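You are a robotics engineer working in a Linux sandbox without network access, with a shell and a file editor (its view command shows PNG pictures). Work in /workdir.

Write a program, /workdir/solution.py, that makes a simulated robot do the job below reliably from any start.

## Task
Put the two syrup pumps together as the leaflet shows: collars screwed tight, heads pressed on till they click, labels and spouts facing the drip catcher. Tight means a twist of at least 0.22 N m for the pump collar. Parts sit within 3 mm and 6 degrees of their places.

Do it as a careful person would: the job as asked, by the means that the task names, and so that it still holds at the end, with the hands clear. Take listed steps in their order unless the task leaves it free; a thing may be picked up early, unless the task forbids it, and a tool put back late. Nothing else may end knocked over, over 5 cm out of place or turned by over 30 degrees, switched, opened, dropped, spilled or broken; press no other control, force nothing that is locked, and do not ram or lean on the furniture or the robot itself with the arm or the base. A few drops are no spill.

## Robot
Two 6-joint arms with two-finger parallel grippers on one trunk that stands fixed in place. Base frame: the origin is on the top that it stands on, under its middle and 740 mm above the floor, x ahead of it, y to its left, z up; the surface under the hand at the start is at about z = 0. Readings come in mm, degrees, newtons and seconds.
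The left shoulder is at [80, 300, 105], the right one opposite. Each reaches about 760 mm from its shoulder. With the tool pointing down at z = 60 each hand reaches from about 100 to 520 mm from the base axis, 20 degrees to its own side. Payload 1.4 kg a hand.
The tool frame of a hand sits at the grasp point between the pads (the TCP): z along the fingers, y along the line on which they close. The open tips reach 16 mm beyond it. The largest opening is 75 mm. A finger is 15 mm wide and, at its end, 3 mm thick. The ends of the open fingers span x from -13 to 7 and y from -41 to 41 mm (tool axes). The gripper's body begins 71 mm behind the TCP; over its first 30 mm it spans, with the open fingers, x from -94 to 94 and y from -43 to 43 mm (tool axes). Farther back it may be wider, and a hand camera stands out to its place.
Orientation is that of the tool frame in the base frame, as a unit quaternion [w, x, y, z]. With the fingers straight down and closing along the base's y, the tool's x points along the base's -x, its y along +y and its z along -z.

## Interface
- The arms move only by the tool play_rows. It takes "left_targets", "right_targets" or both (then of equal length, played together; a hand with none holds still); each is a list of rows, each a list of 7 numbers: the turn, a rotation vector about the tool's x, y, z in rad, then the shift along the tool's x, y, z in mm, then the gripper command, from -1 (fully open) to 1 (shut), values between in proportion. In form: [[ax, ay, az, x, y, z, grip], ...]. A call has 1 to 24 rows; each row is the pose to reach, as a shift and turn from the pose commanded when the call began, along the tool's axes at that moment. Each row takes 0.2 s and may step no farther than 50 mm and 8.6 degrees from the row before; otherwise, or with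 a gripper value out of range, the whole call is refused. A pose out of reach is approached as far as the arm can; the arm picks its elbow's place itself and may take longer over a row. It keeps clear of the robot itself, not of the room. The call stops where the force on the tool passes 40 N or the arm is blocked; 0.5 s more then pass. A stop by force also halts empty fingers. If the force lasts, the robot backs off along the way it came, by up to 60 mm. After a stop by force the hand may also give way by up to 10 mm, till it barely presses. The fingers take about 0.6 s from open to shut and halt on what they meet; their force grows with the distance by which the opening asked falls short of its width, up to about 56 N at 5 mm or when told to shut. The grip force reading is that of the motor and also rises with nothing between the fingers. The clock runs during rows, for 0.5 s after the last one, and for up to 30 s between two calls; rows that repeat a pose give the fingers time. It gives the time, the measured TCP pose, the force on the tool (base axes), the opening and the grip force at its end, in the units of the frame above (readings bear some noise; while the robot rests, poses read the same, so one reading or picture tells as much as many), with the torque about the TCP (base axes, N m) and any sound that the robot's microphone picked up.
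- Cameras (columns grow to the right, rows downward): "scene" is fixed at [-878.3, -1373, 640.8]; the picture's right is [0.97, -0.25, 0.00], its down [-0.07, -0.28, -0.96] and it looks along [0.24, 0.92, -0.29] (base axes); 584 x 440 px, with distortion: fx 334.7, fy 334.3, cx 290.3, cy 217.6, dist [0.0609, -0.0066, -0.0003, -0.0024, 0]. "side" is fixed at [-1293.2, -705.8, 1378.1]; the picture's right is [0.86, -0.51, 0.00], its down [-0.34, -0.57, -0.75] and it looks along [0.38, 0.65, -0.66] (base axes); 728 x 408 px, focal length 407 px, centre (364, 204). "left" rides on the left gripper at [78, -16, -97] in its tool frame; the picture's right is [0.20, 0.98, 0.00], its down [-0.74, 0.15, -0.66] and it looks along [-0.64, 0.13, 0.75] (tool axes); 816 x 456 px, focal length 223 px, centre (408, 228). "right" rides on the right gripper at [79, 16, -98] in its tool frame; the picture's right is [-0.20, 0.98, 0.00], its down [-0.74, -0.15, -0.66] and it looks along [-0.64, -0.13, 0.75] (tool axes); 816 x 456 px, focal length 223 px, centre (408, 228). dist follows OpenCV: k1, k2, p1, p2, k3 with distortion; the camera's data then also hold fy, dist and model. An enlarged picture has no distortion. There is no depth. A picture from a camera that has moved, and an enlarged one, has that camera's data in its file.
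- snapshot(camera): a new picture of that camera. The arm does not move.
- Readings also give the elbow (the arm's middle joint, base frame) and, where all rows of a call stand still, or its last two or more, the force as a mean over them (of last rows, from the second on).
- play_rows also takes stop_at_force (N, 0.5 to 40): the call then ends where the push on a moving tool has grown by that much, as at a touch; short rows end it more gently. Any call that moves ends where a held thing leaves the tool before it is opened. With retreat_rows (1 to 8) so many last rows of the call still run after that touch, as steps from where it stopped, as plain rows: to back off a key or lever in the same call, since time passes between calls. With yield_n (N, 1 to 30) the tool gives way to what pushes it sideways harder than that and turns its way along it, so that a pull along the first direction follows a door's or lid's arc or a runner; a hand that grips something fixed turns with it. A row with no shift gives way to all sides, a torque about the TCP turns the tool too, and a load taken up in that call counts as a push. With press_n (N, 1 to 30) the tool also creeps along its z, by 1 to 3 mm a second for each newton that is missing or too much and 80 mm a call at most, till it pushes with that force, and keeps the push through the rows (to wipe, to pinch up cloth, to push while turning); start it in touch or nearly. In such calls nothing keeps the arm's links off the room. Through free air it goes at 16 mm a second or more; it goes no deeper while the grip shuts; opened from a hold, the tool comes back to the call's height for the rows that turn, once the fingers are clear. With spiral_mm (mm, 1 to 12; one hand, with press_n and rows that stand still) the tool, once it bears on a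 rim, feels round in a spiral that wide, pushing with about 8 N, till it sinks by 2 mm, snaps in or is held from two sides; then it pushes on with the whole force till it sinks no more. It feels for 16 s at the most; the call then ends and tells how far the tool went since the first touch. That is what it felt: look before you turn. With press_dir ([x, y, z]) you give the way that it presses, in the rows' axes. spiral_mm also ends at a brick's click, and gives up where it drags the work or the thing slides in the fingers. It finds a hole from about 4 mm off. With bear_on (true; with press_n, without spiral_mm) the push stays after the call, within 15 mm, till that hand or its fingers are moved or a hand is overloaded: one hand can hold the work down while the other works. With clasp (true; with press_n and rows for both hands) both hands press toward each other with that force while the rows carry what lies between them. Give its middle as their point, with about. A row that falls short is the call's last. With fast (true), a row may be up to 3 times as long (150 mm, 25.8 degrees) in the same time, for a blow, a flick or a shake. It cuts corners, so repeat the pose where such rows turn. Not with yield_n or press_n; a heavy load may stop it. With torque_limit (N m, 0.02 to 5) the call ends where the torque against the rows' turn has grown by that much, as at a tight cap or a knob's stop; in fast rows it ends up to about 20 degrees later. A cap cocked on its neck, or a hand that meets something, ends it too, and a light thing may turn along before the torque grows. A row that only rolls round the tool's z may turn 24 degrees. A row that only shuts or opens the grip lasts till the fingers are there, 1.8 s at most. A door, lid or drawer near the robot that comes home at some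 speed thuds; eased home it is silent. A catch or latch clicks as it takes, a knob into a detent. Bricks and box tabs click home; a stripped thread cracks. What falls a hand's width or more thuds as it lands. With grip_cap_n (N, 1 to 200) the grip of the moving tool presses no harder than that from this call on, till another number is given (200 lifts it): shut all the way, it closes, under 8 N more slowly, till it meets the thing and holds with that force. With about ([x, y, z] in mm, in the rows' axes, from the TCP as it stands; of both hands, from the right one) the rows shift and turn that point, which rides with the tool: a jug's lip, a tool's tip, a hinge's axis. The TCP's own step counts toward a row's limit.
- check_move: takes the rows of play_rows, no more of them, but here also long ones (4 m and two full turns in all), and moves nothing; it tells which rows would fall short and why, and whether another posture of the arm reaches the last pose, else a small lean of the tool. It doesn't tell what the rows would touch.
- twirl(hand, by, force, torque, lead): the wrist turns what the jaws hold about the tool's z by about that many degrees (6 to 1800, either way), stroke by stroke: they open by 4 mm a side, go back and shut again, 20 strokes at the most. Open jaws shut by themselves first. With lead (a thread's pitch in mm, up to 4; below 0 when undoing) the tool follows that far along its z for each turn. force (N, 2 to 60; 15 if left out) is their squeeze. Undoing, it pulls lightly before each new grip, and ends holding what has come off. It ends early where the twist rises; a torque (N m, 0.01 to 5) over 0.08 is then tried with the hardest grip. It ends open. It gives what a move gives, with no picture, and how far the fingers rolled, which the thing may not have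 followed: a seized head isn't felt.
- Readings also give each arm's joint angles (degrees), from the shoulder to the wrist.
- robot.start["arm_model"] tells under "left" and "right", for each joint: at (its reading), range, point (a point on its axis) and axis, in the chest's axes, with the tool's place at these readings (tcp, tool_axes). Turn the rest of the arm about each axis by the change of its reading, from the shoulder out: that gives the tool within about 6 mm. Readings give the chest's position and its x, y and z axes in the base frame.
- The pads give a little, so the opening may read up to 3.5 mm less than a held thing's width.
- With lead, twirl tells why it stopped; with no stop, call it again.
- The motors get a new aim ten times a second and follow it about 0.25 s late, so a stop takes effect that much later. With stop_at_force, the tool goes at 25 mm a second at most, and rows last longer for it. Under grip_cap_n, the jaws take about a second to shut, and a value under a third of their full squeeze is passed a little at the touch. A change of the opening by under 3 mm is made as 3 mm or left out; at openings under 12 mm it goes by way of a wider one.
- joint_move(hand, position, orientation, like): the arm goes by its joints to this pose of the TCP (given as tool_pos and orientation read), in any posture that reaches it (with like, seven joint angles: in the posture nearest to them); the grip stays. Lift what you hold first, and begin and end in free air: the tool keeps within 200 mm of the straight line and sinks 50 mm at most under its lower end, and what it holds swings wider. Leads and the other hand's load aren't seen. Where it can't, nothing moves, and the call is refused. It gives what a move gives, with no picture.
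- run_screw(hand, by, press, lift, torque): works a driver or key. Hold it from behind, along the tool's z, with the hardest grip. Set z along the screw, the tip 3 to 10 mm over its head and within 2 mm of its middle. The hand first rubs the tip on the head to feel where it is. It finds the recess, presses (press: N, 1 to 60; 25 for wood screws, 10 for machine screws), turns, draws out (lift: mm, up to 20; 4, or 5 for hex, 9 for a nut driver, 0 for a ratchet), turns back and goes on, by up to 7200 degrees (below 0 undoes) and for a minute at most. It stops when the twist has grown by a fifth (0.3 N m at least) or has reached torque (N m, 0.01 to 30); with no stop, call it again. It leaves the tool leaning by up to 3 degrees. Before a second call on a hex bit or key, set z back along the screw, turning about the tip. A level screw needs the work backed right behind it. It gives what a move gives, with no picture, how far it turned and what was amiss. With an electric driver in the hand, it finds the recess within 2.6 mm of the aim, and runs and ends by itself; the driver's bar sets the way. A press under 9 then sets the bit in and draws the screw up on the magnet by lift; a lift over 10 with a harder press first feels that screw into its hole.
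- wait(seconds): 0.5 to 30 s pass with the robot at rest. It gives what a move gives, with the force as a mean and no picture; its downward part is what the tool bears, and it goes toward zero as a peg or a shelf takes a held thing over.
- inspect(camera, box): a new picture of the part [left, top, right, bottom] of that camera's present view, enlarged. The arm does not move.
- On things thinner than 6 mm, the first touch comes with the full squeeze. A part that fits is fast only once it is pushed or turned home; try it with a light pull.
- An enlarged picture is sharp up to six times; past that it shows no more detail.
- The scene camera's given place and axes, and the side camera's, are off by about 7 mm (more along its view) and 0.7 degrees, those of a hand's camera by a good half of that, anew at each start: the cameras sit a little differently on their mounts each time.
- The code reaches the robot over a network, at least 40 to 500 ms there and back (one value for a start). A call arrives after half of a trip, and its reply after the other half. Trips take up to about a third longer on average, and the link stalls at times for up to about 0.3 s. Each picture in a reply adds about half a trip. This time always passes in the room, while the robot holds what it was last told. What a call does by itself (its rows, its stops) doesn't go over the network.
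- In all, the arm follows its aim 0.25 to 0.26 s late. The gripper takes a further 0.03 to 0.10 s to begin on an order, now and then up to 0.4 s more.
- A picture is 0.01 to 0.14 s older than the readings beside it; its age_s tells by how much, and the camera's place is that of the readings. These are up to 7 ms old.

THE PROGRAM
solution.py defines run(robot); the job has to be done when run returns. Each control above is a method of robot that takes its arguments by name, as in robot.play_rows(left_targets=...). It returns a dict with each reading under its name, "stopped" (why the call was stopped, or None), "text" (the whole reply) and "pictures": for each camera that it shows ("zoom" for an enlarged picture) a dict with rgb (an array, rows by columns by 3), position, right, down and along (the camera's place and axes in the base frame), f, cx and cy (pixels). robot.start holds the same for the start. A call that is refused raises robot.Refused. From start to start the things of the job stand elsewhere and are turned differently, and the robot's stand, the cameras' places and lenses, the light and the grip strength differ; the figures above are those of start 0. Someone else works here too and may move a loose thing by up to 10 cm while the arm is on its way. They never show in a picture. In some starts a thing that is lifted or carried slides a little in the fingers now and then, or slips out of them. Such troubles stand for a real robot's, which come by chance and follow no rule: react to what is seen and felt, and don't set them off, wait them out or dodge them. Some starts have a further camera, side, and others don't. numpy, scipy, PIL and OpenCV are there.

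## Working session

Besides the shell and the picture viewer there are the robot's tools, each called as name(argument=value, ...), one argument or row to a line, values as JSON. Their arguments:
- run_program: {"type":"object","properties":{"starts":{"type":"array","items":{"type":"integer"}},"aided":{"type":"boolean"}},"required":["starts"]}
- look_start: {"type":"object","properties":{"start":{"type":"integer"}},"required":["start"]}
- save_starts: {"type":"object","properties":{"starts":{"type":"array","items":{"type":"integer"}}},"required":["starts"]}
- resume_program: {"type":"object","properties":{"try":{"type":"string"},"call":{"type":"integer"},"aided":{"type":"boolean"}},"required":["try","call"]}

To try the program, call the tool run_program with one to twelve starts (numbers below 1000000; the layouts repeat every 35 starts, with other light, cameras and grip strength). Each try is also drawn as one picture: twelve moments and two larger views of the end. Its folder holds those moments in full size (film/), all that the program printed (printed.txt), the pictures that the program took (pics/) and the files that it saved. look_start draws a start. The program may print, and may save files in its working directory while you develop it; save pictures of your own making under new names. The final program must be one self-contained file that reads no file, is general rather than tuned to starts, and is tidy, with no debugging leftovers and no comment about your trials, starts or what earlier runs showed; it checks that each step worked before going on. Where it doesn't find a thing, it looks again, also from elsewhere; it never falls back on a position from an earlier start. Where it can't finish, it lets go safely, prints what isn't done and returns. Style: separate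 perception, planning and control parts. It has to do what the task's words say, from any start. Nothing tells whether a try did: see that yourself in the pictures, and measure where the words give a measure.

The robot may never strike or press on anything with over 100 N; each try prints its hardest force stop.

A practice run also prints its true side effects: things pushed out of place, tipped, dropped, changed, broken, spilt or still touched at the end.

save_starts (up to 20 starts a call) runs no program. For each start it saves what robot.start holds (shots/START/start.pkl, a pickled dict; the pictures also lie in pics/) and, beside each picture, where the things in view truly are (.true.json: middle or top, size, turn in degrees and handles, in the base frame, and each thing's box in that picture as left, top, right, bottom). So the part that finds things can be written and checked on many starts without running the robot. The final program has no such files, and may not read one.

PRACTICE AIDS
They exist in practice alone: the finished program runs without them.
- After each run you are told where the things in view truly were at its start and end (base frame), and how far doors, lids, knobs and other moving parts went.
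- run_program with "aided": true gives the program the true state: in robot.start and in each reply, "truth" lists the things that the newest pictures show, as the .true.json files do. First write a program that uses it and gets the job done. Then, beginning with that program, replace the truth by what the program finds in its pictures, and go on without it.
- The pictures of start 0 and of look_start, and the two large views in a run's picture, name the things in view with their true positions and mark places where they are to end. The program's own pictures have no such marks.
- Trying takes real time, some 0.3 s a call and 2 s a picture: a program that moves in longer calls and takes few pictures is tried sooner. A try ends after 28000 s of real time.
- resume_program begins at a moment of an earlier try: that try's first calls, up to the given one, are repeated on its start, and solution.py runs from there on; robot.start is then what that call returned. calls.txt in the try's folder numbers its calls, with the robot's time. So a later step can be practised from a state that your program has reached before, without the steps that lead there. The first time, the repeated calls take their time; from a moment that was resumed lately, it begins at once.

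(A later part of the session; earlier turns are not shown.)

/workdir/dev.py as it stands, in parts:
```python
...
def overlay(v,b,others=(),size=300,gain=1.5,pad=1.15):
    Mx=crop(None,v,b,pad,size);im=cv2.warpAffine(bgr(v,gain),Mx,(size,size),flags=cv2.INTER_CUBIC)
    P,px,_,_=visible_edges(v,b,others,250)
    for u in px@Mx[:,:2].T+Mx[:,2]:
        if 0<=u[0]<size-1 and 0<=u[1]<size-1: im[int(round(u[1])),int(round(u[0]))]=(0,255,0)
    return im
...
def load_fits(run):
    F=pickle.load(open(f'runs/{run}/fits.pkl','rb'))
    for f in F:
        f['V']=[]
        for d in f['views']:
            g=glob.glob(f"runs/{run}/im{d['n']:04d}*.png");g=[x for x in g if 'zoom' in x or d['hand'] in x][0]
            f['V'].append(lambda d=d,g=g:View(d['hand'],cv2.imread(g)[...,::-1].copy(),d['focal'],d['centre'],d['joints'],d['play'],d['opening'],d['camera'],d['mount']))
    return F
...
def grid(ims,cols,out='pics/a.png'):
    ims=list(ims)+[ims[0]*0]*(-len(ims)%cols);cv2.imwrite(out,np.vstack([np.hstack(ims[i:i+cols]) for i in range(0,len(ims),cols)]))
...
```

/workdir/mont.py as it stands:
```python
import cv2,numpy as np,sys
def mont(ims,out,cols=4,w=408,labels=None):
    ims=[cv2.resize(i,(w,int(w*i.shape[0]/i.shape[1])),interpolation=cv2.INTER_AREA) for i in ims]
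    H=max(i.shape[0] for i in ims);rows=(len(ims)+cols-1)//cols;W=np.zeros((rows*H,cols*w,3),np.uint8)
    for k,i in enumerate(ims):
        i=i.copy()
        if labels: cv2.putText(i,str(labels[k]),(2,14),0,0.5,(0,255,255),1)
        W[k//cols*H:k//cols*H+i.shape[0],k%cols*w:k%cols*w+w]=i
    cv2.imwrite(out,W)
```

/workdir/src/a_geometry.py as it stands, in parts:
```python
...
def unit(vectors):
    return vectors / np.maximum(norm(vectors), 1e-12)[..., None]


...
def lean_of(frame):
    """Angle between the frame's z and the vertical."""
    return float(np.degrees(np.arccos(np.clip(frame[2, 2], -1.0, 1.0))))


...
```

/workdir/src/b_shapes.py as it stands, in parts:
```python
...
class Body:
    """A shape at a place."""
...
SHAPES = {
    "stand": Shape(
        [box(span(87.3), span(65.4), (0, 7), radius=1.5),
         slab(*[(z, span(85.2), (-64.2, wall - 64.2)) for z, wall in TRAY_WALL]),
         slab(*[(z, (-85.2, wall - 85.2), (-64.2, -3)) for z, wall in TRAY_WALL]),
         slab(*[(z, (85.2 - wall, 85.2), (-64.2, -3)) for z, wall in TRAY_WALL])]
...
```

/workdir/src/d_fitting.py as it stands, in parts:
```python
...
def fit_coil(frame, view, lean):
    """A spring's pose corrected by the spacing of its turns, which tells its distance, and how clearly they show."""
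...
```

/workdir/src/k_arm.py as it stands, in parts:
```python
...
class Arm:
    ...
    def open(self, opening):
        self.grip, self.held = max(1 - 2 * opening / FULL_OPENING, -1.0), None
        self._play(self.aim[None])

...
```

View /workdir/runs/025_start87/film.png

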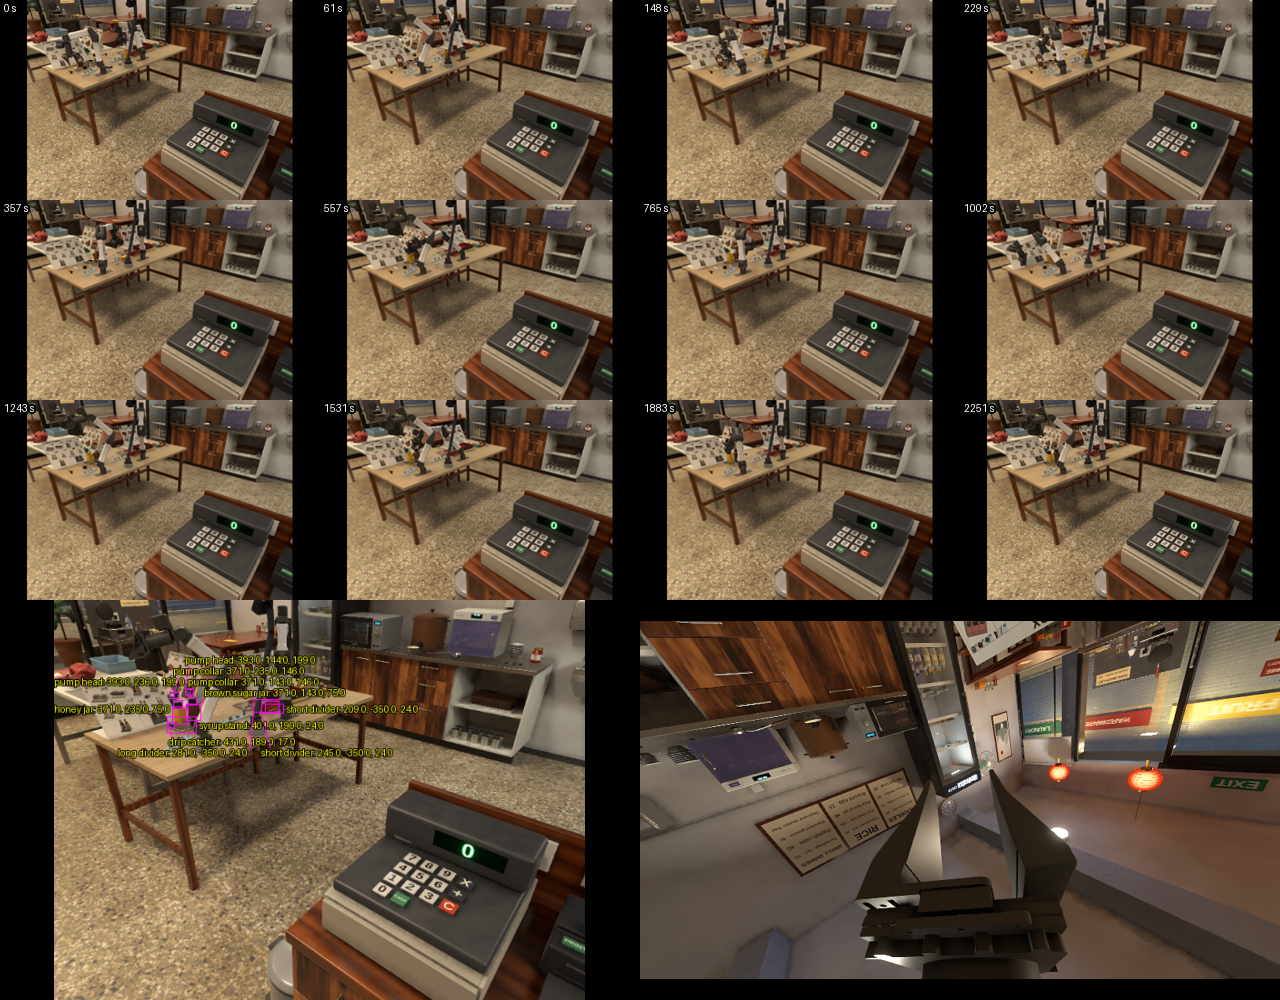

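```bash
cd /workdir; ls runs/025_start87 | head; grep -n "left the tool\|leant\|would meet" runs/025_*/calls.txt | head; head -c 600 runs/025_start87/calls.txt; for s in 77 80 81; do echo == $s; grep -n "DROP\|SETBACK\|found\|doubted\| move \|push " runs/023_start$s/notes.txt | awk -F: '{print $2}' | sed -n '17,200p' | cut -c1-110 | head -70; done
```

```text
calls.txt
film
film.png
pics
printed.txt
solution.py
1 3.1 s play_rows
2 5.4 s play_rows
3 9.1 s play_rows
4 9.5 s snapshot
5 12.4 s play_rows
6 12.8 s snapshot
7 16.9 s play_rows
8 17.2 s snapshot
9 21.4 s play_rows
10 21.8 s snapshot
11 26.2 s play_rows
12 30.5 s play_rows
13 30.9 s snapshot
14 34.2 s play_rows
15 34.6 s snapshot
16 38.4 s play_rows
17 38.8 s snapshot
18 41.7 s play_rows
19 42.1 s snapshot
20 45.8 s play_rows
21 49.1 s play_rows
22 52.8 s play_rows
23 53.1 s snapshot
24 56.0 s play_rows
25 56.4 s snapshot
26 60.7 s play_rows
27 61.1 s snapshot
28 65.4 s play_rows
29 65.8 s snapshot
30 70.4 s play_rows
31 74.7 s play_rows
32 75== 77
40 t87 found head s1.16 lean 1 at [255.6  -5.8  13.4]
40 t87 found spring s1.41 lean 0 at [ 210.3 -114.1   15.4]
40 t87 found spring s1.18 lean 0 at [464.3 130.7  16.8]
40 t87 move catcher right tilt 30 final True
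71 t161   lower left 11.6 asked 10.0 push 0.0 side [0.5 1.2] strain [ 0.2 -0.1  0.3]
72 t162   lower left 8.7 asked 7.0 push 0.0 side [0.1 0.3] strain [ 0.3 -0.   0.3]
73 t164   lower left 6.5 asked 4.0 push 0.0 side [0.2 0.3] strain [0.5 0.1 0.1]
74 t165   lower left 3.1 asked 1.0 push 0.0 side [-0.  -0.1] strain [0.4 0.1 0.3]
75 t166   lower left 2.3 asked -2.0 push 0.0 side [-0.2  0.1] strain [ 0.8  0.3 -0.4]
76 t168   lower left 2.1 asked -0.2 push 1.5 side [-0.2 -0. ] strain [ 0.4  0.  -1.5]
85 t185   lower left 20.0 asked 18.8 push 0.0 side [0.8 0. ] strain [ 0.7  0.4 -0.7]
86 t186   lower left 16.4 asked 13.8 push 0.0 side [1.7 0.9] strain [ 0.6  0.3 -0.9]
87 t188   lower left 10.6 asked 8.9 push 0.0 side [ 1.3 -0.1] strain [ 0.4  0.  -0.5]
88 t189   lower left 5.6 asked 3.9 push 0.0 side [-0.1  0.2] strain [ 0.4  0.1 -0. ]
89 t190   lower left 0.3 asked -1.1 push 0.0 side [-0.2 -1.1] strain [ 0.4  0.3 -0.2]
104 t209 move brown jar left tilt 20 final True
121 t238 DROP brown jar at [418.5 515.9  90.7]
123 t241 SETBACK the brown jar was let falloint(job,k)
132 t253 doubted ['barrel']
132 t253 found brown jar s1.57 lean 88 at [341.  461.2  33.8]
132 t253 found barrel s1.24 lean 85 at [405.3 367.7  12. ]
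132 t253 move brown jar left tilt 60 final False
152 t300   lower left 16.9 asked 13.9 push 0.0 side [ 0.4 -0.6] strain [ 0.7 -0.2  0.8]
153 t302   lower left 9.3 asked 14.4 push 1.5 side [-1.   3.2] strain [ 0.4 -0.3 -0.1]
154 t303   lower left 10.3 asked 11.4 push 0.0 side [0.3 2. ] strain [ 0.5 -0.4  0.9]
155 t305   lower left 11.8 asked 8.4 push 0.0 side [0.9 0.3] strain [ 0.7 -0.4  0.6]
156 t306   lower left 8.4 asked 9.3 push 1.5 side [0.3 1.4] strain [ 0.3 -0.1 -0.5]
157 t308   lower left 9.2 asked 6.3 push 0.0 side [1.  0.9] strain [ 0.7 -0.5  0.6]
158 t310   lower left 8.2 asked 6.7 push 1.5 side [0.6 1.5] strain [ 0.4 -0.2 -0.9]
159 t311   lower left 8.7 asked 3.7 push 0.0 side [1.1 1. ] strain [ 0.7 -0.5  0.3]
160 t313   lower left 8.3 asked 6.2 push 1.5 side [1.2 0.9] strain [ 0.3 -0.2 -1.2]
164 t317 move brown jar right tilt 30 final True
193 t366   lower left 46.8 asked 46.5 push 0.0 side [-0.  -0.1] strain [-0.  -0.1  1.1]
194 t367   lower left 45.0 asked 43.5 push 0.0 side [-0.  -0.1] strain [-0.   0.1  0.8]
195 t368   lower left 40.3 asked 40.5 push 0.0 side [0.  0.5] strain [ 0.  -0.2  1.3]
196 t370   lower left 37.0 asked 37.5 push 0.0 side [-0.1  0.7] strain [ 0.1 -0.2  1.5]
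197 t371   lower left 33.4 asked 34.5 push 0.0 side [0.3 0.5] strain [ 0.1 -0.2  1.8]
198 t373   lower left 30.7 asked 31.5 push 0.0 side [0.5 0.6] strain [ 0.1 -0.1  1.8]
199 t374   lower left 28.1 asked 28.5 push 0.0 side [0.4 0.9] strain [ 0.1 -0.2  1.6]
200 t375   lower left 26.2 asked 25.5 push 0.0 side [0.2 0.3] strain [0.1 0.  1.3]
201 t377   lower left 22.5 asked 22.5 push 0.0 side [0.3 0.3] strain [ 0.1 -0.1  1.4]
202 t378   lower left 18.9 asked 19.5 push 0.0 side [0.3 0.3] strain [ 0.  -0.2  1.4]
203 t380   lower left 15.6 asked 16.5 push 0.0 side [0.3 0.4] strain [ 0.1 -0.2  1.5]
204 t381   lower left 11.9 asked 13.5 push 0.0 side [0.4 0.5] strain [ 0.  -0.2  1.8]
205 t382   lower left 10.6 asked 10.5 push 0.0 side [-0.   0.2] strain [ 0.  -0.1  1.1]
206 t384   lower left 7.9 asked 7.5 push 0.0 side [-0.3  0.2] strain [0.1 0.  1.1]
207 t385   lower left 4.6 asked 4.5 push 0.0 side [-0.1  0.4] strain [ 0.1 -0.1  1.3]
208 t386   lower left 3.5 asked 1.5 push 0.0 side [-0.1  0.9] strain [0.1 0.1 0.8]
209 t388   lower left 3.5 asked -1.5 push 0.0 side [-0.2  0.9] strain [ 0.2  0.4 -0. ]
210 t389   lower left 3.2 asked 1.0 push 1.5 side [-0.1  0.3] strain [ 0.  -0.1 -1. ]
211 t391   lower left 2.8 asked 0.7 push 3.0 side [0.2 0.1] strain [ 0.   0.1 -2.4]
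217 t398 move honey jar left tilt 30 final True
249 t449   lower left 46.8 asked 47.4 push 0.0 side [-0.4  0.2] strain [ 0.2 -0.1  1.5]
250 t450   lower left 43.5 asked 44.4 push 0.0 side [0.5 1.3] strain [ 0.1 -0.1  1.2]
251 t451   lower left 40.4 asked 41.4 push 0.0 side [0.5 1.4] strain [ 0.1 -0.   1.3]
252 t453   lower left 38.2 asked 38.4 push 0.0 side [0.8 1.2] strain [ 0.1 -0.1  1.1]
253 t454   lower left 35.5 asked 35.4 push 0.0 side [1.4 0.8] strain [ 0.1 -0.   1. ]
254 t456   lower left 32.3 asked 32.4 push 0.0 side [0.6 0.2] strain [0.1 0.2 0.8]
255 t457   lower left 28.8 asked 29.4 push 0.0 side [0.8 0.2] strain [0.  0.3 1. ]
256 t458   lower left 26.0 asked 26.4 push 0.0 side [0.6 0.2] strain [0.1 0.3 1.1]
257 t460   lower left 22.7 asked 23.4 push 0.0 side [0.5 0.1] strain [0.1 0.2 0.9]
258 t461   lower left 19.9 asked 20.4 push 0.0 side [0.6 0.2] strain [0.2 0.3 1.1]
259 t462   lower left 17.2 asked 17.4 push 0.0 side [0.3 0.3] strain [0.2 0.2 0.9]
260 t464   lower left 13.9 asked 14.4 push 0.0 side [0.3 0.4] strain [0.1 0.3 1. ]
261 t465   lower left 10.9 asked 11.4 push 0.0 side [0.3 0.4] strain [0.1 0.2 0.9]
262 t466   lower left 7.3 asked 8.4 push 0.0 side [0.3 0.4] strain [0.1 0.4 1.2]
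263 t468   lower left 4.7 asked 5.4 push 0.0 side [0.5 0.2] strain [0.1 0.3 0.8]
264 t469   lower left 2.9 asked 2.4 push 0.0 side [0.6 0.2] strain [0.2 0.2 0.6]
265 t471   lower left 2.8 asked -0.5 push 0.0 side [0.7 0.2] strain [ 0.6 -0.3 -0.5]
266 t472   lower left 2.8 asked 0.3 push 1.5 side [0.1 0.7] strain [ 0.3 -0.4 -2.2]
== 80
40 t78 found head s1.07 lean 0 at [121.  406.1  14.5]
40 t78 found spring s1.49 lean 0 at [174.6 281.9  16. ]
40 t78 found spring s1.49 lean 0 at [459.3 -90.9  16.2]
40 t78 move catcher left tilt 10 final True
70 t146   lower left 11.7 asked 10.0 push 0.0 side [0.7 0.2] strain [ 0.4 -0.2  0. ]
71 t148   lower left 9.5 asked 7.0 push 0.0 side [ 1.9 -0.6] strain [ 0.1 -0.  -0.1]
72 t149   lower left 6.5 asked 4.0 push 0.0 side [0.7 0.2] strain [ 0.  -0.1 -0.1]
73 t150   lower left 3.7 asked 1.0 push 0.0 side [-0.4 -0.1] strain [-0.   0.  -0.4]
74 t151   lower left 2.7 asked -1.8 push 0.0 side [ 0.9 -1.3] strain [-0.   0.  -1.2]
75 t152   lower left 2.7 asked -2.8 push 0.0 side [ 0.9 -1.3] strain [ 0.1 -0.  -1.7]
76 t154   lower left 2.6 asked 0.2 push 1.5 side [ 0.9 -1.2] strain [-0.2  0.2 -1.7]
85 t169   lower left 24.3 asked 22.3 push 0.0 side [-0.5  0.7] strain [ 0.1  0.1 -1.4]
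86 t170   lower left 19.8 asked 17.3 push 0.0 side [ 0.9 -0.7] strain [-0.   0.  -1.4]
87 t171   lower left 14.4 asked 12.3 push 0.0 side [-0.2 -0.4] strain [ 0.1  0.  -1.2]
88 t173   lower left 10.8 asked 7.3 push 0.0 side [ 0.3 -0.2] strain [ 0.3  0.1 -1.8]
89 t174   lower left 6.7 asked 3.3 push 0.0 side [0.  0.3] strain [ 0.3  0.1 -1.8]
90 t175   lower left 2.1 asked -0.8 push 0.0 side [1.2 0.2] strain [ 0.1  0.1 -1.5]
91 t176   lower left 0.8 asked -2.9 push 0.0 side [ 0.9 -0.3] strain [ 0.1  0.1 -2. ]
92 t178   lower left -1.3 asked -4.4 push 0.0 side [-0.7 -1.4] strain [ 0.2  0.1 -1.8]
108 t195 move brown jar left tilt 20 final True
124 t217 DROP brown jar at [456.4 267.7  89.3]
126 t219 SETBACK the brown jar was let falloint(job,k)
135 t232 doubted []
135 t232 found brown jar s1.84 lean 86 at [350.3 227.5  33.3]
135 t232 push brown jar along [ 0.6 -0.8  0. ] by 30
141 t248   lower left 22.4 asked 21.4 push 0.0 side [-1.4 -0.9] strain [-0.3 -0.6 -0.7]
142 t249   lower left 17.9 asked 16.4 push 0.0 side [-0.2 -2.1] strain [-0.1 -0.3 -0.8]
143 t250   lower left 13.5 asked 11.4 push 0.0 side [ 1.5 -1.1] strain [-0.2 -0.2 -0.8]
144 t252   lower left 8.1 asked 6.4 push 0.0 side [ 0.5 -0.3] strain [-0.3 -0.1 -0.6]
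145 t253   lower left 3.0 asked 1.4 push 0.0 side [-0.1 -0.4] strain [-0.   0.1 -0.2]
146 t254   lower left 0.1 asked -1.5 push 0.0 side [0.2 0. ] strain [-0.3 -0.1 -0.8]
164 t275 move brown jar right tilt 40 final False
195 t325   lower left 15.5 asked 14.2 push 0.0 side [0.7 0.1] strain [ 0.3 -0.2  2. ]
196 t326   lower left 12.4 asked 11.2 push 0.0 side [ 0.6 -0.3] strain [ 0.3 -0.1  2.1]
197 t328   lower left 9.3 asked 8.2 push 0.0 side [ 0.2 -0.7] strain [ 0.1 -0.1  1.5]
198 t329   lower left 9.1 asked 5.2 push 0.0 side [ 0.2 -1.3] strain [0.1 0.4 0.6]
199 t330   lower left 8.8 asked 6.6 push 1.5 side [ 0.5 -1.7] strain [ 0.  -0.  -0.5]
219 t376 move brown jar right tilt 30 final False
242 t412   lower left 13.7 asked 13.8 push 0.0 side [1.8 0.9] strain [-0.3  0.1  1.1]
243 t414   lower left 8.9 asked 10.8 push 0.0 side [ 0.9 -1.5] strain [-0.4  0.   1.7]
244 t415   lower left 8.4 asked 7.8 push 0.0 side [ 1.7 -0.2] strain [-0.3  0.3  0.9]
245 t416   lower left 8.4 asked 4.8 push 0.0 side [ 1.2 -0.5] strain [ 0.4  1.  -1. ]
246 t417   lower left 8.5 asked 5.9 push 1.5 side [ 0.6 -1. ] strain [ 0.3  0.7 -2.4]
265 t463 move brown jar right tilt 30 final False
293 t505   lower left 18.1 asked 15.6 push 0.0 side [ 0.4 -0.2] strain [-0.2 -0.2  1.4]
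294 t506   lower left 15.3 asked 15.6 push 1.5 side [-0.3 -2.2] strain [-0.1 -0.2  0.6]
295 t508   lower left 15.9 asked 12.6 push 0.0 side [0.7 0.6] strain [-0.1  0.2  1.3]
296 t509   lower left 11.6 asked 13.4 push 1.5 side [-0.1 -2.6] strain [-0.  -0.   0.5]
297 t510   lower left 11.6 asked 10.4 push 0.0 side [ 0.5 -1.4] strain [0.  0.1 1.4]
298 t511   lower left 10.0 asked 7.4 push 0.0 side [ 1.  -0.1] strain [0.1 0.1 1.2]
299 t513   lower left 8.8 asked 4.5 push 0.0 side [ 1.1 -0.5] strain [-0.   0.4  0.5]
300 t514   lower left 8.8 asked 3.3 push 0.0 side [ 1.2 -0.4] strain [0.  0.6 0.1]
301 t515   lower left 8.7 asked 6.3 push 1.5 side [ 0.7 -0.5] strain [-0.1  0.  -0.5]
312 t535 move brown jar right tilt 50 final True
353 t593   lower left 45.2 asked 47.1 push 0.0 side [ 0.  -0.2] strain [ 0.  -0.1  0.7]
354 t594   lower left 41.1 asked 44.1 push 0.0 side [1.  0.7] strain [ 0.2 -0.2  1.6]
355 t595   lower left 37.7 asked 41.1 push 0.0 side [ 0.4 -0.4] strain [0.2 0.  1.4]
356 t596   lower left 36.0 asked 38.1 push 0.0 side [ 0.3 -0.3] strain [0.1 0.1 1.1]
357 t598   lower left 33.5 asked 35.1 push 0.0 side [1.1 0.3] strain [ 0.1 -0.1  1.3]
358 t599   lower left 28.3 asked 32.1 push 0.0 side [0.8 0.6] strain [-0.  -0.4  1.5]
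359 t600   lower left 25.4 asked 29.1 push 0.0 side [0.2 0.7] strain [ 0.  -0.4  1.3]
360 t601   lower left 22.1 asked 26.1 push 0.0 side [0.2 0.5] strain [-0.1 -0.5  1.2]
361 t602   lower left 19.4 asked 23.1 push 0.0 side [0.2 0.7] strain [ 0.1 -0.6  1.5]
362 t604   lower left 17.6 asked 20.1 push 0.0 side [0.  0.2] strain [-0.  -0.5  1.4]
363 t605   lower left 13.2 asked 17.1 push 0.0 side [-0.5  0.5] strain [-0.1 -0.6  1.5]
364 t606   lower left 10.2 asked 14.1 push 0.0 side [-0.4  0.3] strain [-0.2 -0.6  1.4]
365 t607   lower left 7.2 asked 11.1 push 0.0 side [-0.7  0.3] strain [-0.3 -0.7  1.2]
366 t608   lower left 5.4 asked 8.1 push 0.0 side [-0.7  0.5] strain [-0.1 -0.3  1.2]
367 t610   lower left 2.8 asked 5.1 push 0.0 side [-0.4  0.3] strain [-0.1 -0.4  1.2]
368 t611   lower left 2.7 asked 2.3 push 0.0 side [-1.   0.2] strain [-0.1 -0.1  0.6]
== 81
40 t76 found head s1.14 lean 1 at [192.7 261.1  14.3]
40 t76 found spring s1.38 lean 0 at [297.9 307.8  15. ]
40 t76 found spring s1.27 lean 0 at [ 439.  -131.8   15.4]
40 t76 move catcher left tilt 10 final True
69 t140   lower left 11.4 asked 9.1 push 0.0 side [ 1.  -0.6] strain [ 0.1  0.1 -0.6]
70 t141   lower left 6.9 asked 8.9 push 1.5 side [-0.1 -0.2] strain [-0.1  0.3 -0.3]
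71 t143   lower left 6.1 asked 5.9 push 0.0 side [ 1.6 -0.8] strain [0.  0.2 0.5]
72 t144   lower left 3.2 asked 2.9 push 0.0 side [ 0.1 -0. ] strain [-0.   0.1  0.3]
73 t145   lower left 3.0 asked -0.1 push 0.0 side [ 0.1 -0. ] strain [ 0.3 -0.1 -0.9]
74 t146   lower left 2.9 asked 0.5 push 1.5 side [-0.  -0.1] strain [ 0.2  0.  -2.1]
83 t161   lower left 25.2 asked 22.7 push 0.0 side [1.1 0.3] strain [ 0.2  0.  -0.9]
84 t162   lower left 20.6 asked 17.7 push 0.0 side [1.  1.6] strain [ 0.2 -0.2 -0.9]
85 t163   lower left 15.5 asked 13.1 push 0.0 side [-0.   0.4] strain [ 0.1 -0.2 -0.8]
86 t164   lower left 11.3 asked 8.1 push 0.0 side [ 0.4 -0.5] strain [ 0.  -0.3 -1. ]
87 t166   lower left 6.5 asked 3.8 push 0.0 side [-0.3 -0.6] strain [-0.1 -0.3 -0.9]
88 t167   lower left 1.5 asked -1.0 push 0.0 side [-0.7 -1.6] strain [ 0.  -0.1 -0.8]
89 t168   lower left -0.8 asked -2.6 push 0.0 side [-0.2 -0.3] strain [ 0.   0.1 -0.5]
104 t184 move brown jar left tilt 10 final True
115 t198 DROP brown jar at [138.  439.8  89.5]
117 t200 SETBACK the brown jar was let falloint(job,k)
127 t217 doubted []
127 t217 found brown jar s1.53 lean 0 at [137.7 439.2  68.2]
131 t227 move brown jar left tilt 30 final True
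161 t263   lower left 50.7 asked 47.7 push 0.0 side [0.6 0.8] strain [ 0.2 -0.6  0. ]
162 t264   lower left 47.9 asked 48.2 push 1.5 side [-0.8  0.6] strain [ 0.  -0.3 -0.1]
163 t265   lower left 46.8 asked 45.2 push 0.0 side [ 0.5 -0.4] strain [ 0.3 -0.4  0.8]
164 t266   lower left 43.6 asked 42.2 push 0.0 side [ 0.1 -0.5] strain [ 0.3 -0.3  0.8]
165 t267   lower left 40.4 asked 39.2 push 0.0 side [ 0.6 -0.6] strain [ 0.2 -0.2  1. ]
166 t268   lower left 37.2 asked 36.2 push 0.0 side [ 0.2 -0.7] strain [ 0.1 -0.2  1.2]
167 t270   lower left 35.1 asked 33.2 push 0.0 side [ 0.5 -0.8] strain [ 0.2 -0.3  0.9]
168 t271   lower left 31.4 asked 30.2 push 0.0 side [ 0.4 -0.8] strain [ 0.1 -0.3  1. ]
169 t272   lower left 28.1 asked 27.2 push 0.0 side [ 0.8 -0.4] strain [ 0.1 -0.2  1.6]
170 t273   lower left 26.5 asked 24.2 push 0.0 side [ 0.2 -0.9] strain [ 0.3 -0.5  0.5]
171 t274   lower left 22.6 asked 21.2 push 0.0 side [-0.  -0.7] strain [ 0.2 -0.3  0.7]
172 t275   lower left 19.8 asked 18.2 push 0.0 side [ 0.1 -0.8] strain [ 0.2 -0.3  0.8]
173 t277   lower left 16.4 asked 15.2 push 0.0 side [-0.  -0.4] strain [ 0.1 -0.3  0.8]
174 t278   lower left 13.0 asked 12.2 push 0.0 side [-0.  -0.8] strain [ 0.1 -0.2  1. ]
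175 t279   lower left 9.9 asked 9.2 push 0.0 side [ 0.2 -0.3] strain [ 0.1 -0.2  1.1]
176 t280   lower left 6.0 asked 6.2 push 0.0 side [ 0.6 -0.3] strain [-0.1  0.   1.7]
177 t281   lower left 3.8 asked 3.2 push 0.0 side [ 0.8 -0.3] strain [ 0.  -0.2  1.2]
178 t282   lower left 3.6 asked 0.2 push 0.0 side [ 0.6 -0. ] strain [ 0.5 -0.7 -0.1]
179 t284   lower left 3.5 asked 1.1 push 1.5 side [ 0.6 -0. ] strain [ 0.4 -0.6 -1.2]
180 t285   lower left 3.4 asked 1.0 push 3.0 side [ 0.1 -0. ] strain [ 0.5 -0.6 -3. ]
186 t293 move honey jar left tilt 60 final True
215 t330   lower left 47.9 asked 47.1 push 0.0 side [ 0.2 -0.6] strain [ 0.  -0.4  0.2]
216 t332   lower left 47.4 asked 44.1 push 0.0 side [-0.4 -0.7] strain [ 0.2 -0.6 -0.1]
217 t333   lower left 43.6 asked 44.9 push 1.5 side [-0.9  1.4] strain [ 0.1 -0.4 -0. ]
218 t334   lower left 42.2 asked 41.9 push 0.0 side [-0.5  0.2] strain [ 0.2 -0.4  0.9]
219 t335   lower left 39.7 asked 38.9 push 0.0 side [-0.5  0. ] strain [ 0.3 -0.4  0.9]
220 t336   lower left 36.9 asked 35.9 push 0.0 side [-0.9  0. ] strain [ 0.4 -0.7  0.7]
221 t337   lower left 35.4 asked 32.9 push 0.0 side [-0.6 -0.3] strain [ 0.4 -0.6  0.5]
222 t339   lower left 33.9 asked 29.9 push 0.0 side [-0.1 -0.9] strain [ 0.5 -0.8  0. ]
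223 t340   lower left 32.5 asked 28.4 push 0.0 side [-0.2 -0.8] strain [ 0.3 -0.2  0.5]
224 t341   lower left 30.4 asked 27.0 push 0.0 side [-0.3 -0.9] strain [ 0.3 -0.5  0.3]
225 t342   lower left 29.1 asked 24.9 push 0.0 side [-0.1 -0.8] strain [ 0.3 -0.5  0.2]
226 t343   lower left 27.5 asked 23.6 push 0.0 side [-0.  -0.9] strain [ 0.3 -0.6  0.1]
227 t344   lower left 25.7 asked 22.0 push 0.0 side [-0.6 -1.1] strain [ 0.3 -0.5  0.2]
228 t346   lower left 24.1 asked 20.2 push 0.0 side [-0.5 -1.2] strain [ 0.4 -0.7  0. ]
229 t347   lower left 22.8 asked 18.6 push 0.0 side [-0.5 -1.1] strain [ 0.5 -0.5  0.1]
230 t348   lower left 21.4 asked 17.3 push 0.0 side [-0.5 -1. ] strain [ 0.4 -0.3  0.4]
231 t349   lower left 20.1 asked 15.9 push 0.0 side [-0.3 -1.2] strain [ 0.5 -0.6  0. ]
232 t350   lower left 18.2 asked 14.6 push 0.0 side [-0.  -1.2] strain [ 0.4 -0.5  0.2]
233 t351   lower left 16.3 asked 12.7 push 0.0 side [-0.4 -1.3] strain [ 0.4 -0.3  0.4]
234 t352   lower left 15.1 asked 10.8 push 0.0 side [-0.2 -1.1] strain [ 0.5 -0.4  0.4]
235 t354   lower left 14.4 asked 9.6 push 0.0 side [-0.2 -1.1] strain [ 0.6 -0.5  0.3]
236 t355   lower left 12.9 asked 11.9 push 1.5 side [-0.2 -1. ] strain [-0.   0.1 -0.6]
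237 t356   lower left 11.9 asked 8.9 push 0.0 side [-0.4 -1.3] strain [ 0.1 -0.1  0.5]
238 t357   lower left 9.1 asked 6.4 push 0.0 side [-0.1 -1.3] strain [ 0.1 -0.1  0.6]
239 t358   lower left 6.6 asked 3.6 push 0.0 side [-0.6 -1.4] strain [ 0.1 -0.1  0.5]
240 t360   lower left 4.1 asked 1.1 push 0.0 side [-0.4 -1.4] strain [ 0.1 -0.2  0.5]
```

```bash
cd /workdir && cat > ev.sh <<'E'
#!/bin/bash
# ev.sh run from [to] : main events
awk -v a=$2 -v b=${3:-99999} '$1+0>=a && $1+0<=b && $2 ~ /^t[0-9]/' runs/$1/notes.txt | grep -E "^[0-9]+ t[0-9]+ (DROP|SETBACK|found|doubted \[.[^]]|move |push |searched e)" | sed 's/oint(job,k)//; s/ t[0-9]* / /' | cut -c1-${4:-90}
E
chmod +x ev.sh; grep -n "DROP spring" runs/023_start*/notes.txt; n=$(grep -m1 "DROP spring" runs/023_start81/notes.txt | cut -d' ' -f1); ./ev.sh 023_start81 $n | head -60; cat src/d_fitting.py
```

```text
runs/023_start76/notes.txt:365:501 t746 DROP spring at [432.5 -12.8 214.2]
runs/023_start77/notes.txt:305:450 t776 DROP spring at [326.3 121.6 201.9]
runs/023_start78/notes.txt:326:457 t723 DROP spring at [408.  256.  232.2]
runs/023_start79/notes.txt:311:451 t849 DROP spring at [234.5 107.3 148.8]
runs/023_start80/notes.txt:408:633 t986 DROP spring at [416.4  45.9 230.4]
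runs/023_start81/notes.txt:318:444 t628 DROP spring at [316.6 215.5 186.6]
runs/023_start83/notes.txt:369:495 t754 DROP spring at [432.5  63.6 196. ]
444 DROP spring at [316.6 215.5 186.6]
446 SETBACK the spring was let fallry
460 found spring s1.04 lean 90 at [284.   35.4   1.8]
460 move spring right tilt 90 final True
465 SETBACK the spring isn't where it was   ~~~~~~~~~~^^^^^^^^^^^^
477 found spring s1.41 lean 90 at [292.5  35.2   3.1]
477 move spring right tilt 90 final True
482 SETBACK the spring isn't where it was   ~~~~~~~~~~^^^^^^^^^^^^
494 found spring s1.31 lean 90 at [291.9  35.8   2.8]
494 move spring left tilt 40 final True
538 move spring right tilt 90 final True
544 SETBACK the spring isn't where it was   ~~~~~~~~~~^^^^^^^^^^^^
558 found spring s1.18 lean 90 at [ 261.6 -148.4    1.2]
558 push spring along [-0.3  0.9  0. ] by 70
604 SETBACK the spring didn't go where it was pushed    ~~~~^^
612 doubted ['drainer', 'plunger']
612 found drainer s1.25 lean 0 at [308.3 -22.3  22.3]
612 found plunger s1.09 lean 1 at [313.1   5.2  48.6]
612 found spring s1.03 lean 90 at [ 294.1 -243.2   12.9]
612 move spring right tilt 70 final True
615 SETBACK the spring isn't where it was   ~~~~~~~~~~^^^^^^^^^^^^
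625 found spring s1.24 lean 90 at [271.6 -85.8   4.7]
625 push spring along [ 0.3 -0.9  0. ] by 70
625 SETBACK there is no room to push the springlf.place(pump, role)
625 push spring along [ 0.3 -0.9  0. ] by 70
625 SETBACK there is no room to push the springlf.place(pump, role)
625 push spring along [ 0.3 -0.9  0. ] by 70
625 SETBACK there is no room to push the springlf.place(pump, role)
625 push spring along [ 0.3 -0.9  0. ] by 70
625 SETBACK there is no room to push the springlf.place(pump, role)
625 push spring along [ 0.3 -0.9  0. ] by 70
625 SETBACK there is no room to push the springlf.place(pump, role)
625 push spring along [ 0.3 -0.9  0. ] by 70
625 SETBACK there is no room to push the springlf.place(pump, role)
# ======================================================================================
# Perception: measuring a pose by the edges in pictures
# ======================================================================================

RANDOM = np.random.default_rng(0)
FAIR_SUPPORT, GOOD_SUPPORT = 0.42, 0.6


@dataclass
class Fit:
    """A measured pose, the share of its edges that the pictures show, and how many were in sight."""
    pose: np.ndarray
    support: float
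    seen: int

    @property
    def shown(self):
        return self.seen > 20 and self.support > FAIR_SUPPORT

    @property
    def refuted(self):
        return self.seen > 60 and self.support < 0.75 * FAIR_SUPPORT


def freedom(turns, shifts, axes=np.eye(3)):
    """Columns of likely turns (degrees) and shifts (mm) about and along the given axes."""
    columns = np.kron(np.eye(2), axes) * np.concatenate([turns, shifts])
    return columns[:, norm(columns.T) > 0]


def displaced(frame, pivot, motion):
    return shift(*pivot) @ small_motion(motion) @ shift(*-pivot) @ frame


def smoothed(view, step):
    octave = int(max(np.round(np.log2(step)), 0))
    if octave not in view.cache:
        view.cache[octave] = cv2.GaussianBlur(view.rgb, (0, 0), 0.7 * 2 ** octave)
    return view.cache[octave].astype(np.float32)


def edges_across(view, pixels, across, step, count=5):
    """Offsets (pixels) and strengths of the clearest picture edges along lines across the given points."""
    ticks, along = np.arange(-18, 19) * step, across[:, ::-1] * (1, -1)
    picture = smoothed(view, step)
    line = pixels[:, None] + ticks[:, None] * across[:, None]
    colours = np.array([cv2.remap(picture, (line + k * 1.6 * max(step, 1) * along[:, None]).astype(np.float32), None,
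                                  cv2.INTER_LINEAR, borderMode=cv2.BORDER_REPLICATE) for k in (-1, 0, 1)])
    slopes = (colours[:, :, 2:] - colours[:, :, :-2]) / min(step, 1)
    slope = norm(slopes.mean(0))
    clarity = slope * (slope / (norm(slopes).mean(0) + 1e-6)) ** 2 / (colours[1, :, 1:-1].mean(-1) + 50)
    before, here, after = slope[:, :-2], slope[:, 1:-1], slope[:, 2:]
    strengths = np.where((here > before) & (here >= after), 1 - 1 / (1 + (clarity[:, 1:-1] / 0.09) ** 2), 0)
    offsets = ticks[2:-2] + step * np.clip((before - after) / (2 * (before + after - 2 * here) - 1e-6), -1, 1)
    best = np.argsort(-strengths * (1 - 0.3 * np.abs(ticks[2:-2]) / ticks[-1]), axis=1)[:, :count]
    return np.take_along_axis(offsets, best, 1), np.take_along_axis(strengths, best, 1)


def visible_edges(view, body, occluders, most):
    """Edge points of the body that the view should show: places, pixels, pixel normals and pixels per mm."""
    scale = view.focal / max(view.project(body.middle)[1], 60.0)
    points, ways = body.shape.edges(apply(inverse(body.pose), view.eye), 3.0 / scale)
    points, ways = apply(body.pose, points), ways @ body.pose[:3, :3].T
    pixels, depth = view.project(points)
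    along = view.project(points + ways)[0] - pixels
    keep = np.flatnonzero(view.inside(pixels, depth, 4.0) & (norm(along) > 0.15 * view.focal / np.maximum(depth, 1)))
    keep = keep[::len(keep) // (2 * most) + 1]
    for other, margin in [(other, 0.5) for other in view.own_hand()] + [(body, -0.35)] + [
            (other, -0.35) for other in occluders]:
        keep = keep[~other.hides(points[keep], view.eye, margin)]
    return points[keep], pixels[keep], unit(along[keep])[:, ::-1] * (1, -1), view.focal / depth[keep]


def edge_clues(view, body, pivot, motions, share, occluders, most):
    """For the body's edge points: pixels moved per motion, nearby picture edges, and the noise to expect."""
    points, pixels, across, scale = visible_edges(view, body, occluders, most)
    if len(points) < 6:
        return None
    travel = np.cross(np.radians(motions[:3].T)[:, None], points - pivot) + motions[3:].T[:, None]
    rates = ((view.project(points + 0.01 * travel)[0] - pixels) * across).sum(-1).T / 0.01
    step = max(0.6, (2.5 * share * np.percentile(norm(rates), 90) + 3) / 16)
    offsets, strengths = edges_across(view, pixels, across, step)
    noise = np.maximum(np.hypot(0.55, 0.2 * scale), 0.7 * step)
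    return rates / noise[:, None], offsets / noise[:, None], strengths, np.full(len(points), 1 / (2 + len(points) / 40))


def best_state(state, share, rates, offsets, strengths, weights):
    """The motion, near the given one, that lays most edge points on picture edges."""
    strengths = strengths / (1 + 0.15 * strengths.sum(1, keepdims=True))

    def matches(steps, width):
        misses = offsets - (steps @ rates.T)[..., None]
        return misses, strengths * np.exp(-0.5 * (misses / width) ** 2)

    def scores(steps, likeness):
        return np.log(0.12 + likeness) @ weights - 0.5 * ((state + steps) ** 2).sum(1)

    ticks = np.arange(-30.0, 31.0)
    table = (strengths[:, None] * np.exp(-0.5 * ((offsets[:, None] - ticks[:, None]) / 2.0) ** 2)).sum(-1)
    steps = RANDOM.normal(size=(int(40 + 900 * share), len(state))) * share * 1.1
    steps[0] = 0
    cells = np.clip(np.round(steps @ rates.T).astype(int) + 30, 0, 60)
    steps = steps[np.argsort(-scores(steps, table[np.arange(len(table)), cells]))[:int(6 + 20 * share)]]
    products = (rates[:, :, None] * rates[:, None]).reshape(len(rates), -1)
    for width in (2.5, 2.0, 2.0, 1.5, 1.5, 1.2, 1.0, 1.0, 1.0, 1.0):
        misses, likeness = matches(steps, width)
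        pull = likeness / (0.12 + likeness.sum(-1, keepdims=True)) * weights[:, None] / width ** 2
        stiffness = (pull.sum(-1) @ products).reshape(-1, len(state), len(state)) + np.eye(len(state))
        force = (pull * misses).sum(-1) @ rates - state - steps
        steps = steps + 1.4 * np.linalg.solve(stiffness, force[..., None])[..., 0]
    return state + steps[np.argmax(scores(steps, matches(steps, 1.0)[1].sum(-1)))]


def fit_pose(body, motions, views, occluders=(), pivot=None, most=200):
    """Moves the body, within the given likely motions, till its edges lie on those of the views."""
    pivot = body.middle if pivot is None else pivot
    occluders = [other for other in occluders if norm(other.middle - body.middle) < other.shape.radius + 260]
    doubt = (np.radians(norm(motions[:3].T)) * body.shape.radius + norm(motions[3:].T)).max()
    shares = [1.0] + [0.3 ** k for k in range(1, 5) if doubt * 0.3 ** (k - 1) > 0.8] + [0.0]
    state = np.zeros(motions.shape[1])
    for share in shares:
        trial = Body(body.shape, displaced(body.pose, pivot, motions @ state))
        clues = [edge_clues(view, trial, pivot, motions, share, occluders, most) for view in views]
        if not any(clues):
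            return Fit(body.pose, 0.0, 0)
        rates, offsets, strengths, weights = (np.concatenate(part) for part in zip(*filter(None, clues)))
        before, state = state, best_state(state, share, rates, offsets, strengths, weights)
    misses = offsets - (rates @ (state - before))[:, None]
    shown = (strengths * np.exp(-0.5 * (misses / 1.3) ** 2)).max(1)
    return Fit(displaced(body.pose, pivot, motions @ state), float(np.average(shown, weights=weights)), len(shown))


def wire_contrast(view, frames):
    """For poses of a spring: how clearly the view shows both edges of the wire of its middle turns."""
    turns = np.linspace(-3.5, 3.5, 98)
    wire = np.column_stack([turn(2, 360 * turns)[:, :2, 0] * COIL_RADIUS, SPRING_TOP / 2 + COIL_PITCH * turns])
    pixels, depth = view.project(wire @ frames[:, :3, :3].transpose(0, 2, 1) + frames[:, None, :3, 3])
    across = unit(np.gradient(pixels, axis=1))[..., ::-1] * (1, -1) * (view.focal / depth)[..., None]
    picture, contrast = np.log(smoothed(view, 1) + 30), 0.0
    for edge in (-WIRE_RADIUS, WIRE_RADIUS):
        before, after = (cv2.remap(picture, np.float32(pixels + across * (edge + step)), None, cv2.INTER_LINEAR,
                                   borderMode=cv2.BORDER_REPLICATE) for step in (-0.17, 0.17))
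        contrast += np.minimum(norm(after - before), 0.5).mean(1)
    return contrast


def fit_coil(frame, view, lean):
    """A spring's pose corrected by the spacing of its turns, which tells its distance, and how clearly they show."""
    middle, axis = apply(frame, UP * SPRING_TOP / 2), frame[:3, 2]
    sight = unit(middle - view.eye)
    if abs(sight @ axis) > 0.8:
        return frame, 0.0
    side = unit(np.cross(axis, sight))
    motions = freedom([lean, 0.0, 1.0], [0.4, 0.0, 7.0], np.column_stack([side, np.cross(sight, side), sight]))
    states = RANDOM.uniform(-1, 1, (5000, 5))
    for spread in np.geomspace(0.15, 0.01, 9):
        frames = displaced(frame, middle, states[:, 1:] @ motions.T) @ pose(turn(2, 180 * states[:, 0]))
        scores = wire_contrast(view, frames) - 0.004 * (states[:, 1:] ** 2).sum(1)
        best = np.argsort(-scores)[:20]
        states = np.repeat(states[best], 20, 0) + RANDOM.normal(size=(400, 5)) * spread * (0.5, 1, 2, 2, 1)
    return frames[best[0]] @ pose(turn(2, -yaw_of(inverse(frame) @ frames[best[0]]))), scores.max()
```

```bash
cd /workdir && export OMP_NUM_THREADS=1 && sed -n 60,200p dev.py; cat show.py
```

```text
    for u in px@Mx[:,:2].T+Mx[:,2]:
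        if 0<=u[0]<size-1 and 0<=u[1]<size-1: im[int(round(u[1])),int(round(u[0]))]=(0,255,0)
    return im
def survey_views(run):
    V=[]
    for n,h,f,c,q,play,qo in pickle.load(open(f'runs/{run}/survey.pkl','rb')):
        m=ArmModel(h);v=View(h,cv2.imread(f'runs/{run}/im{n:04d}{h}.png')[...,::-1].copy(),f,c,q,play,75.,m.camera(q,play),m.mount());v.qo=qo;V.append(v)
    return V
def calibrated(run,redo=False):
    V=survey_views(run);p=f'pics/cal_{run}.pkl'
    if redo or not os.path.exists(p):
        c=Calibration();t=time.time()
        for v in V: c.add(v)
        r=c.solve();print(run,'miss %.2f'%r,len(c.pairs),sum(len(x[2]) for x in c.pairs),'%.1fs'%(time.time()-t));pickle.dump(([v.camera for v in V],{h:c.models[h].values for h in HANDS}),open(p,'wb'))
    C,M=pickle.load(open(p,'rb'));M={h:ArmModel(h,M[h]) for h in HANDS}
    for v,c in zip(V,C):
        v.camera=c;v.mount=M[v.hand].mount();o=OTHER[v.hand]
        v.robot=ROBOT_BASE+link_bodies(v.hand,v.joints)+arm_bodies(o,v.qo,M[o].tool(v.qo),75)
    return V,M
def truths(run):
    out=[]
    for _,_,_,r in pickle.load(open(f'runs/{run}/log.pkl','rb')):
        for t in r.get('truth',[]):
            if not any(t['name']==o['name'] and norm(np.subtract(t['centre'],o['centre']))<5 for o in out): out.append(t)
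    return out
RUNS=[f'008_start{s}' for s in (0,1,4,5,8,9,13,17)]
def aligned_truth(run):
    p=f'pics/al_{run}.pkl'
    if not os.path.exists(p):
        V,M=calibrated(run);B=[truth_body(t) for t in truths(run)];B=[(k,b) for k,b in B if k];a=[];c=[]
        for k,b in B:
            if k in('collar','head','catcher'):
                f=fit_pose(b,freedom([.3,.3,2],[8,8,2]),V);a.append(b.middle);c.append(apply(f.pose,b.shape.middle))
        a,c=np.array(a),np.array(c);a0,c0=a.mean(0),c.mean(0);u,w=(a-a0)[:,:2],(c-c0)[:,:2]
        R=turn(2,np.degrees(np.arctan2((u[:,0]*w[:,1]-u[:,1]*w[:,0]).sum(),(u*w).sum())));G=pose(R,c0-R@a0);print(run,'rigid residual',np.abs(apply(G,a)-c).max(0))
        pickle.dump((G,[(k,G@b.pose) for k,b in B]),open(p,'wb'))
    G,L=pickle.load(open(p,'rb'));return G,[(k,Body(SHAPES[k],T)) for k,T in L]
def load_scene(run):
    T,H=pickle.load(open(f'pics/scene_{run}.pkl','rb'));S=Scene();S.things=[Thing(SHAPES[k],p,k) for k,p in T];S.clutter=Body(Relief(H,2*CELL),shift(*WORK_AREA[0]));return S
_ls=load_scene
def load_scene(run):
    S=_ls(run);p=np.array([t.middle[:2] for t in S.things if t.kind in HOLDS]);S.extent=np.array([[120,p[:,1].min()],[520,p[:,1].max()]]);return S
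def load_fits(run):
    F=pickle.load(open(f'runs/{run}/fits.pkl','rb'))
    for f in F:
        f['V']=[]
        for d in f['views']:
            g=glob.glob(f"runs/{run}/im{d['n']:04d}*.png");g=[x for x in g if 'zoom' in x or d['hand'] in x][0]
            f['V'].append(lambda d=d,g=g:View(d['hand'],cv2.imread(g)[...,::-1].copy(),d['focal'],d['centre'],d['joints'],d['play'],d['opening'],d['camera'],d['mount']))
    return F
def fit_image(f,k=0,pose_=None,gain=1.5):
    v=f['V'][k]();b=Body(SHAPES[f['kind']],f['pose'] if pose_ is None else pose_);im=bgr(v,gain)
    P,px,_,_=visible_edges(v,b,[Body(SHAPES[k],p) for k,p in f['others'] if norm(p[:3,3]-b.pose[:3,3])<300],400)
    for u in px: cv2.circle(im,(int(round(u[0]*8)),int(round(u[1]*8))),9,(0,255,0),-1,cv2.LINE_AA,3)
    return im
def sheet(ims,cols=2,w=680,out='pics/a.png'):
    ims=[cv2.resize(i,(w,int(w*456/816)),interpolation=cv2.INTER_AREA) for i in ims];ims+=[ims[0]*0]*(-len(ims)%cols)
    cv2.imwrite(out,np.vstack([np.hstack(ims[i:i+cols]) for i in range(0,len(ims),cols)]))
def view_of(run,d):
    g=[x for x in glob.glob(f"runs/{run}/im{d['n']:04d}*.png") if 'zoom' in x or d['hand'] in x][0]
    v=View(d['hand'],cv2.imread(g)[...,::-1].copy(),d['focal'],d['centre'],d['joints'],d['play'],d['opening'],d['camera'],d['mount']);v.n=d['n'];return v
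def orbit(kind):
    out=[]
    for run in('013_start0','013_start9','013_start13'):
        st=pickle.load(open(f'runs/{run}/state_survey.pkl','rb'));O,_=pickle.load(open(f'runs/{run}/orbit.pkl','rb'))
        for i,(k,T,_) in enumerate(st['things']):
            if kind in k:
                vs=[view_of(run,z) for j,w,z in O if j==i];others=[Body(SHAPES[k2],T2) for j,(k2,T2,_) in enumerate(st['things']) if j!=i and 5<norm(T2[:3,3]-T[:3,3])<330]
                if len(vs)>2: out.append(dict(run=run,kind=k,pose=T,views=vs,others=others))
    return out
def upright_crop(v,b,size=(400,560),pad=1.08,gain=1.6):
    "re-rendered as by a level camera aimed at the body"
    z=unit(b.middle-v.eye);x=unit(np.cross(z,UP));R=np.c_[x,np.cross(z,x),z];P=(apply(b.pose,b.shape.surface)-v.eye)@R;u=P[:,:2]/P[:,2:]
    f=min(np.array(size)/2/np.abs(u).max(0))/pad;K=np.array([[f,0,size[0]/2],[0,f,size[1]/2],[0,0,1]]);K0=np.array([[v.focal,0,v.centre[0]],[0,v.focal,v.centre[1]],[0,0,1]])
    H=K@R.T@v.camera[:3,:3]@np.linalg.inv(K0);return cv2.warpPerspective(bgr(v,gain),H,size,flags=cv2.INTER_CUBIC),H
def grid(ims,cols,out='pics/a.png'):
    ims=list(ims)+[ims[0]*0]*(-len(ims)%cols);cv2.imwrite(out,np.vstack([np.hstack(ims[i:i+cols]) for i in range(0,len(ims),cols)]))
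def load_state(path):
    st=pickle.load(open(path,'rb'));S=Scene();S.things=[Thing(SHAPES[k],p,k,f) for k,p,f in st['things']];S.clutter=Body(Relief(np.float64(st['heights']),2*CELL),shift(*WORK_AREA[0]));S.extent=st['extent']
    return S,{h:ArmModel(h,v) for h,v in st['models'].items()},st
def lags(run):
    "per play call: n, hand, joints read, joints commanded, previous commanded, reply, kw"
    L=pickle.load(open(f'runs/{run}/log.pkl','rb'));rd=lambda r,h:pose(unquat(r[h+'_orientation']),r[h+'_tool_pos']);cmd={h:rd(L[0][3],h) for h in HANDS};out=[]
    for n,name,kw,r in L[1:]:
        for h in HANDS:
            if h+'_targets' in kw and name=='play_rows':
                row=np.array(kw[h+'_targets'][-1]);c0=cmd[h];cmd[h]=cmd[h]@small_motion(np.r_[np.degrees(row[:3]),row[3:6]]);T=rd(r,h)
                out.append((n,h,joint_angles(h,T),joint_angles(h,cmd[h]),joint_angles(h,c0),r,kw))
                if r['stopped']: cmd[h]=T
    return out
def wide_views(run,k=0):
    L=pickle.load(open(f'runs/{run}/log.pkl','rb'));S,M,st=load_state(f'runs/{run}/state_{k}.pkl');V=[]
    for n,name,kw,d in L:
        if name=='snapshot':
            h=kw['camera'];p=d['pictures'][h];T=pose(Rotation.from_matrix(np.c_[p['right'],p['down'],p['along']]).as_matrix(),p['position']);q=joint_angles(h,T@inverse(CAMERA_MOUNT[h]))
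            v=View(h,cv2.imread(f'runs/{run}/im{n:04d}{h}.png')[...,::-1].copy(),p['f'],np.array([p['cx'],p['cy']])-.5,q,0,75,M[h].camera(q,0),M[h].mount());v.n=n;V.append(v)
    return V
# show.py run item...   item: #fit or picture number ; options w= c=
exec(open('dev.py').read())
run=sys.argv[1];o=dict(w=560,c=3);ims=[];F=None
for a in sys.argv[2:]:
    if '=' in a: o[a[0]]=int(a[2:]);continue
    r=run
    if ':' in a: r,a=a.split(':');F=None
    if a[0]=='f': F=F or load_fits(r);im=fit_image(F[int(a[1:])])
    else: im=cv2.convertScaleAbs(cv2.imread(sorted(glob.glob(f'runs/{r}/im{int(a):04d}*.png'))[-1]),alpha=1.5)
    cv2.putText(im,a,(8,30),0,1,(0,0,255),2);ims.append(im)
    if r!=run: F=None
sheet(ims,o['c'],o['w'])
```

```bash
cd /workdir && export OMP_NUM_THREADS=1 && cat > t.py <<'E'
exec(open('dev.py').read())
R=[];U=[]
for p in sorted(glob.glob('runs/02[0-3]_start*/fits.pkl')):
    run=p.split('/')[1];F=load_fits(run)
    for k,f in enumerate(F):
        if f['kind']=='spring' and f['text']=='measure':
            try: v=f['V'][0]()
            except Exception: continue
            T,c=fit_coil(f['pose'],v,3.);along=abs(unit(f['pose'][:3,3]-v.eye)@f['pose'][:3,2])
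            if lean_of(f['pose'])>20 or f['support']<0.5:
                b=Body(SHAPES['spring'],f['pose']);im=overlay(v,b,size=150,pad=1.5);cv2.putText(im,'%s#%d'%(run[2]+run[-2:],k),(2,12),0,.4,(0,0,255),1);cv2.putText(im,'s%.2f c%.2f a%.1f'%(f['support'],c,along),(2,145),0,.42,(255,0,0),1);R.append((f['support'],im))
            else: U.append((f['support'],c,along))
U=np.array(U);print(len(R),len(U),np.percentile(U[:,0],[0,5,25,50]),np.percentile(U[U[:,2]<.78,1],[0,5,25,50]),(U[:,2]>.8).mean())
grid([r[1] for r in sorted(R,key=lambda r:r[0])][:72],12)
E
python3 t.py
```

```text
147 131 [0.51 0.59 0.64 0.67] [0.26 0.53 0.61 0.65] 0.17557251908396945
```

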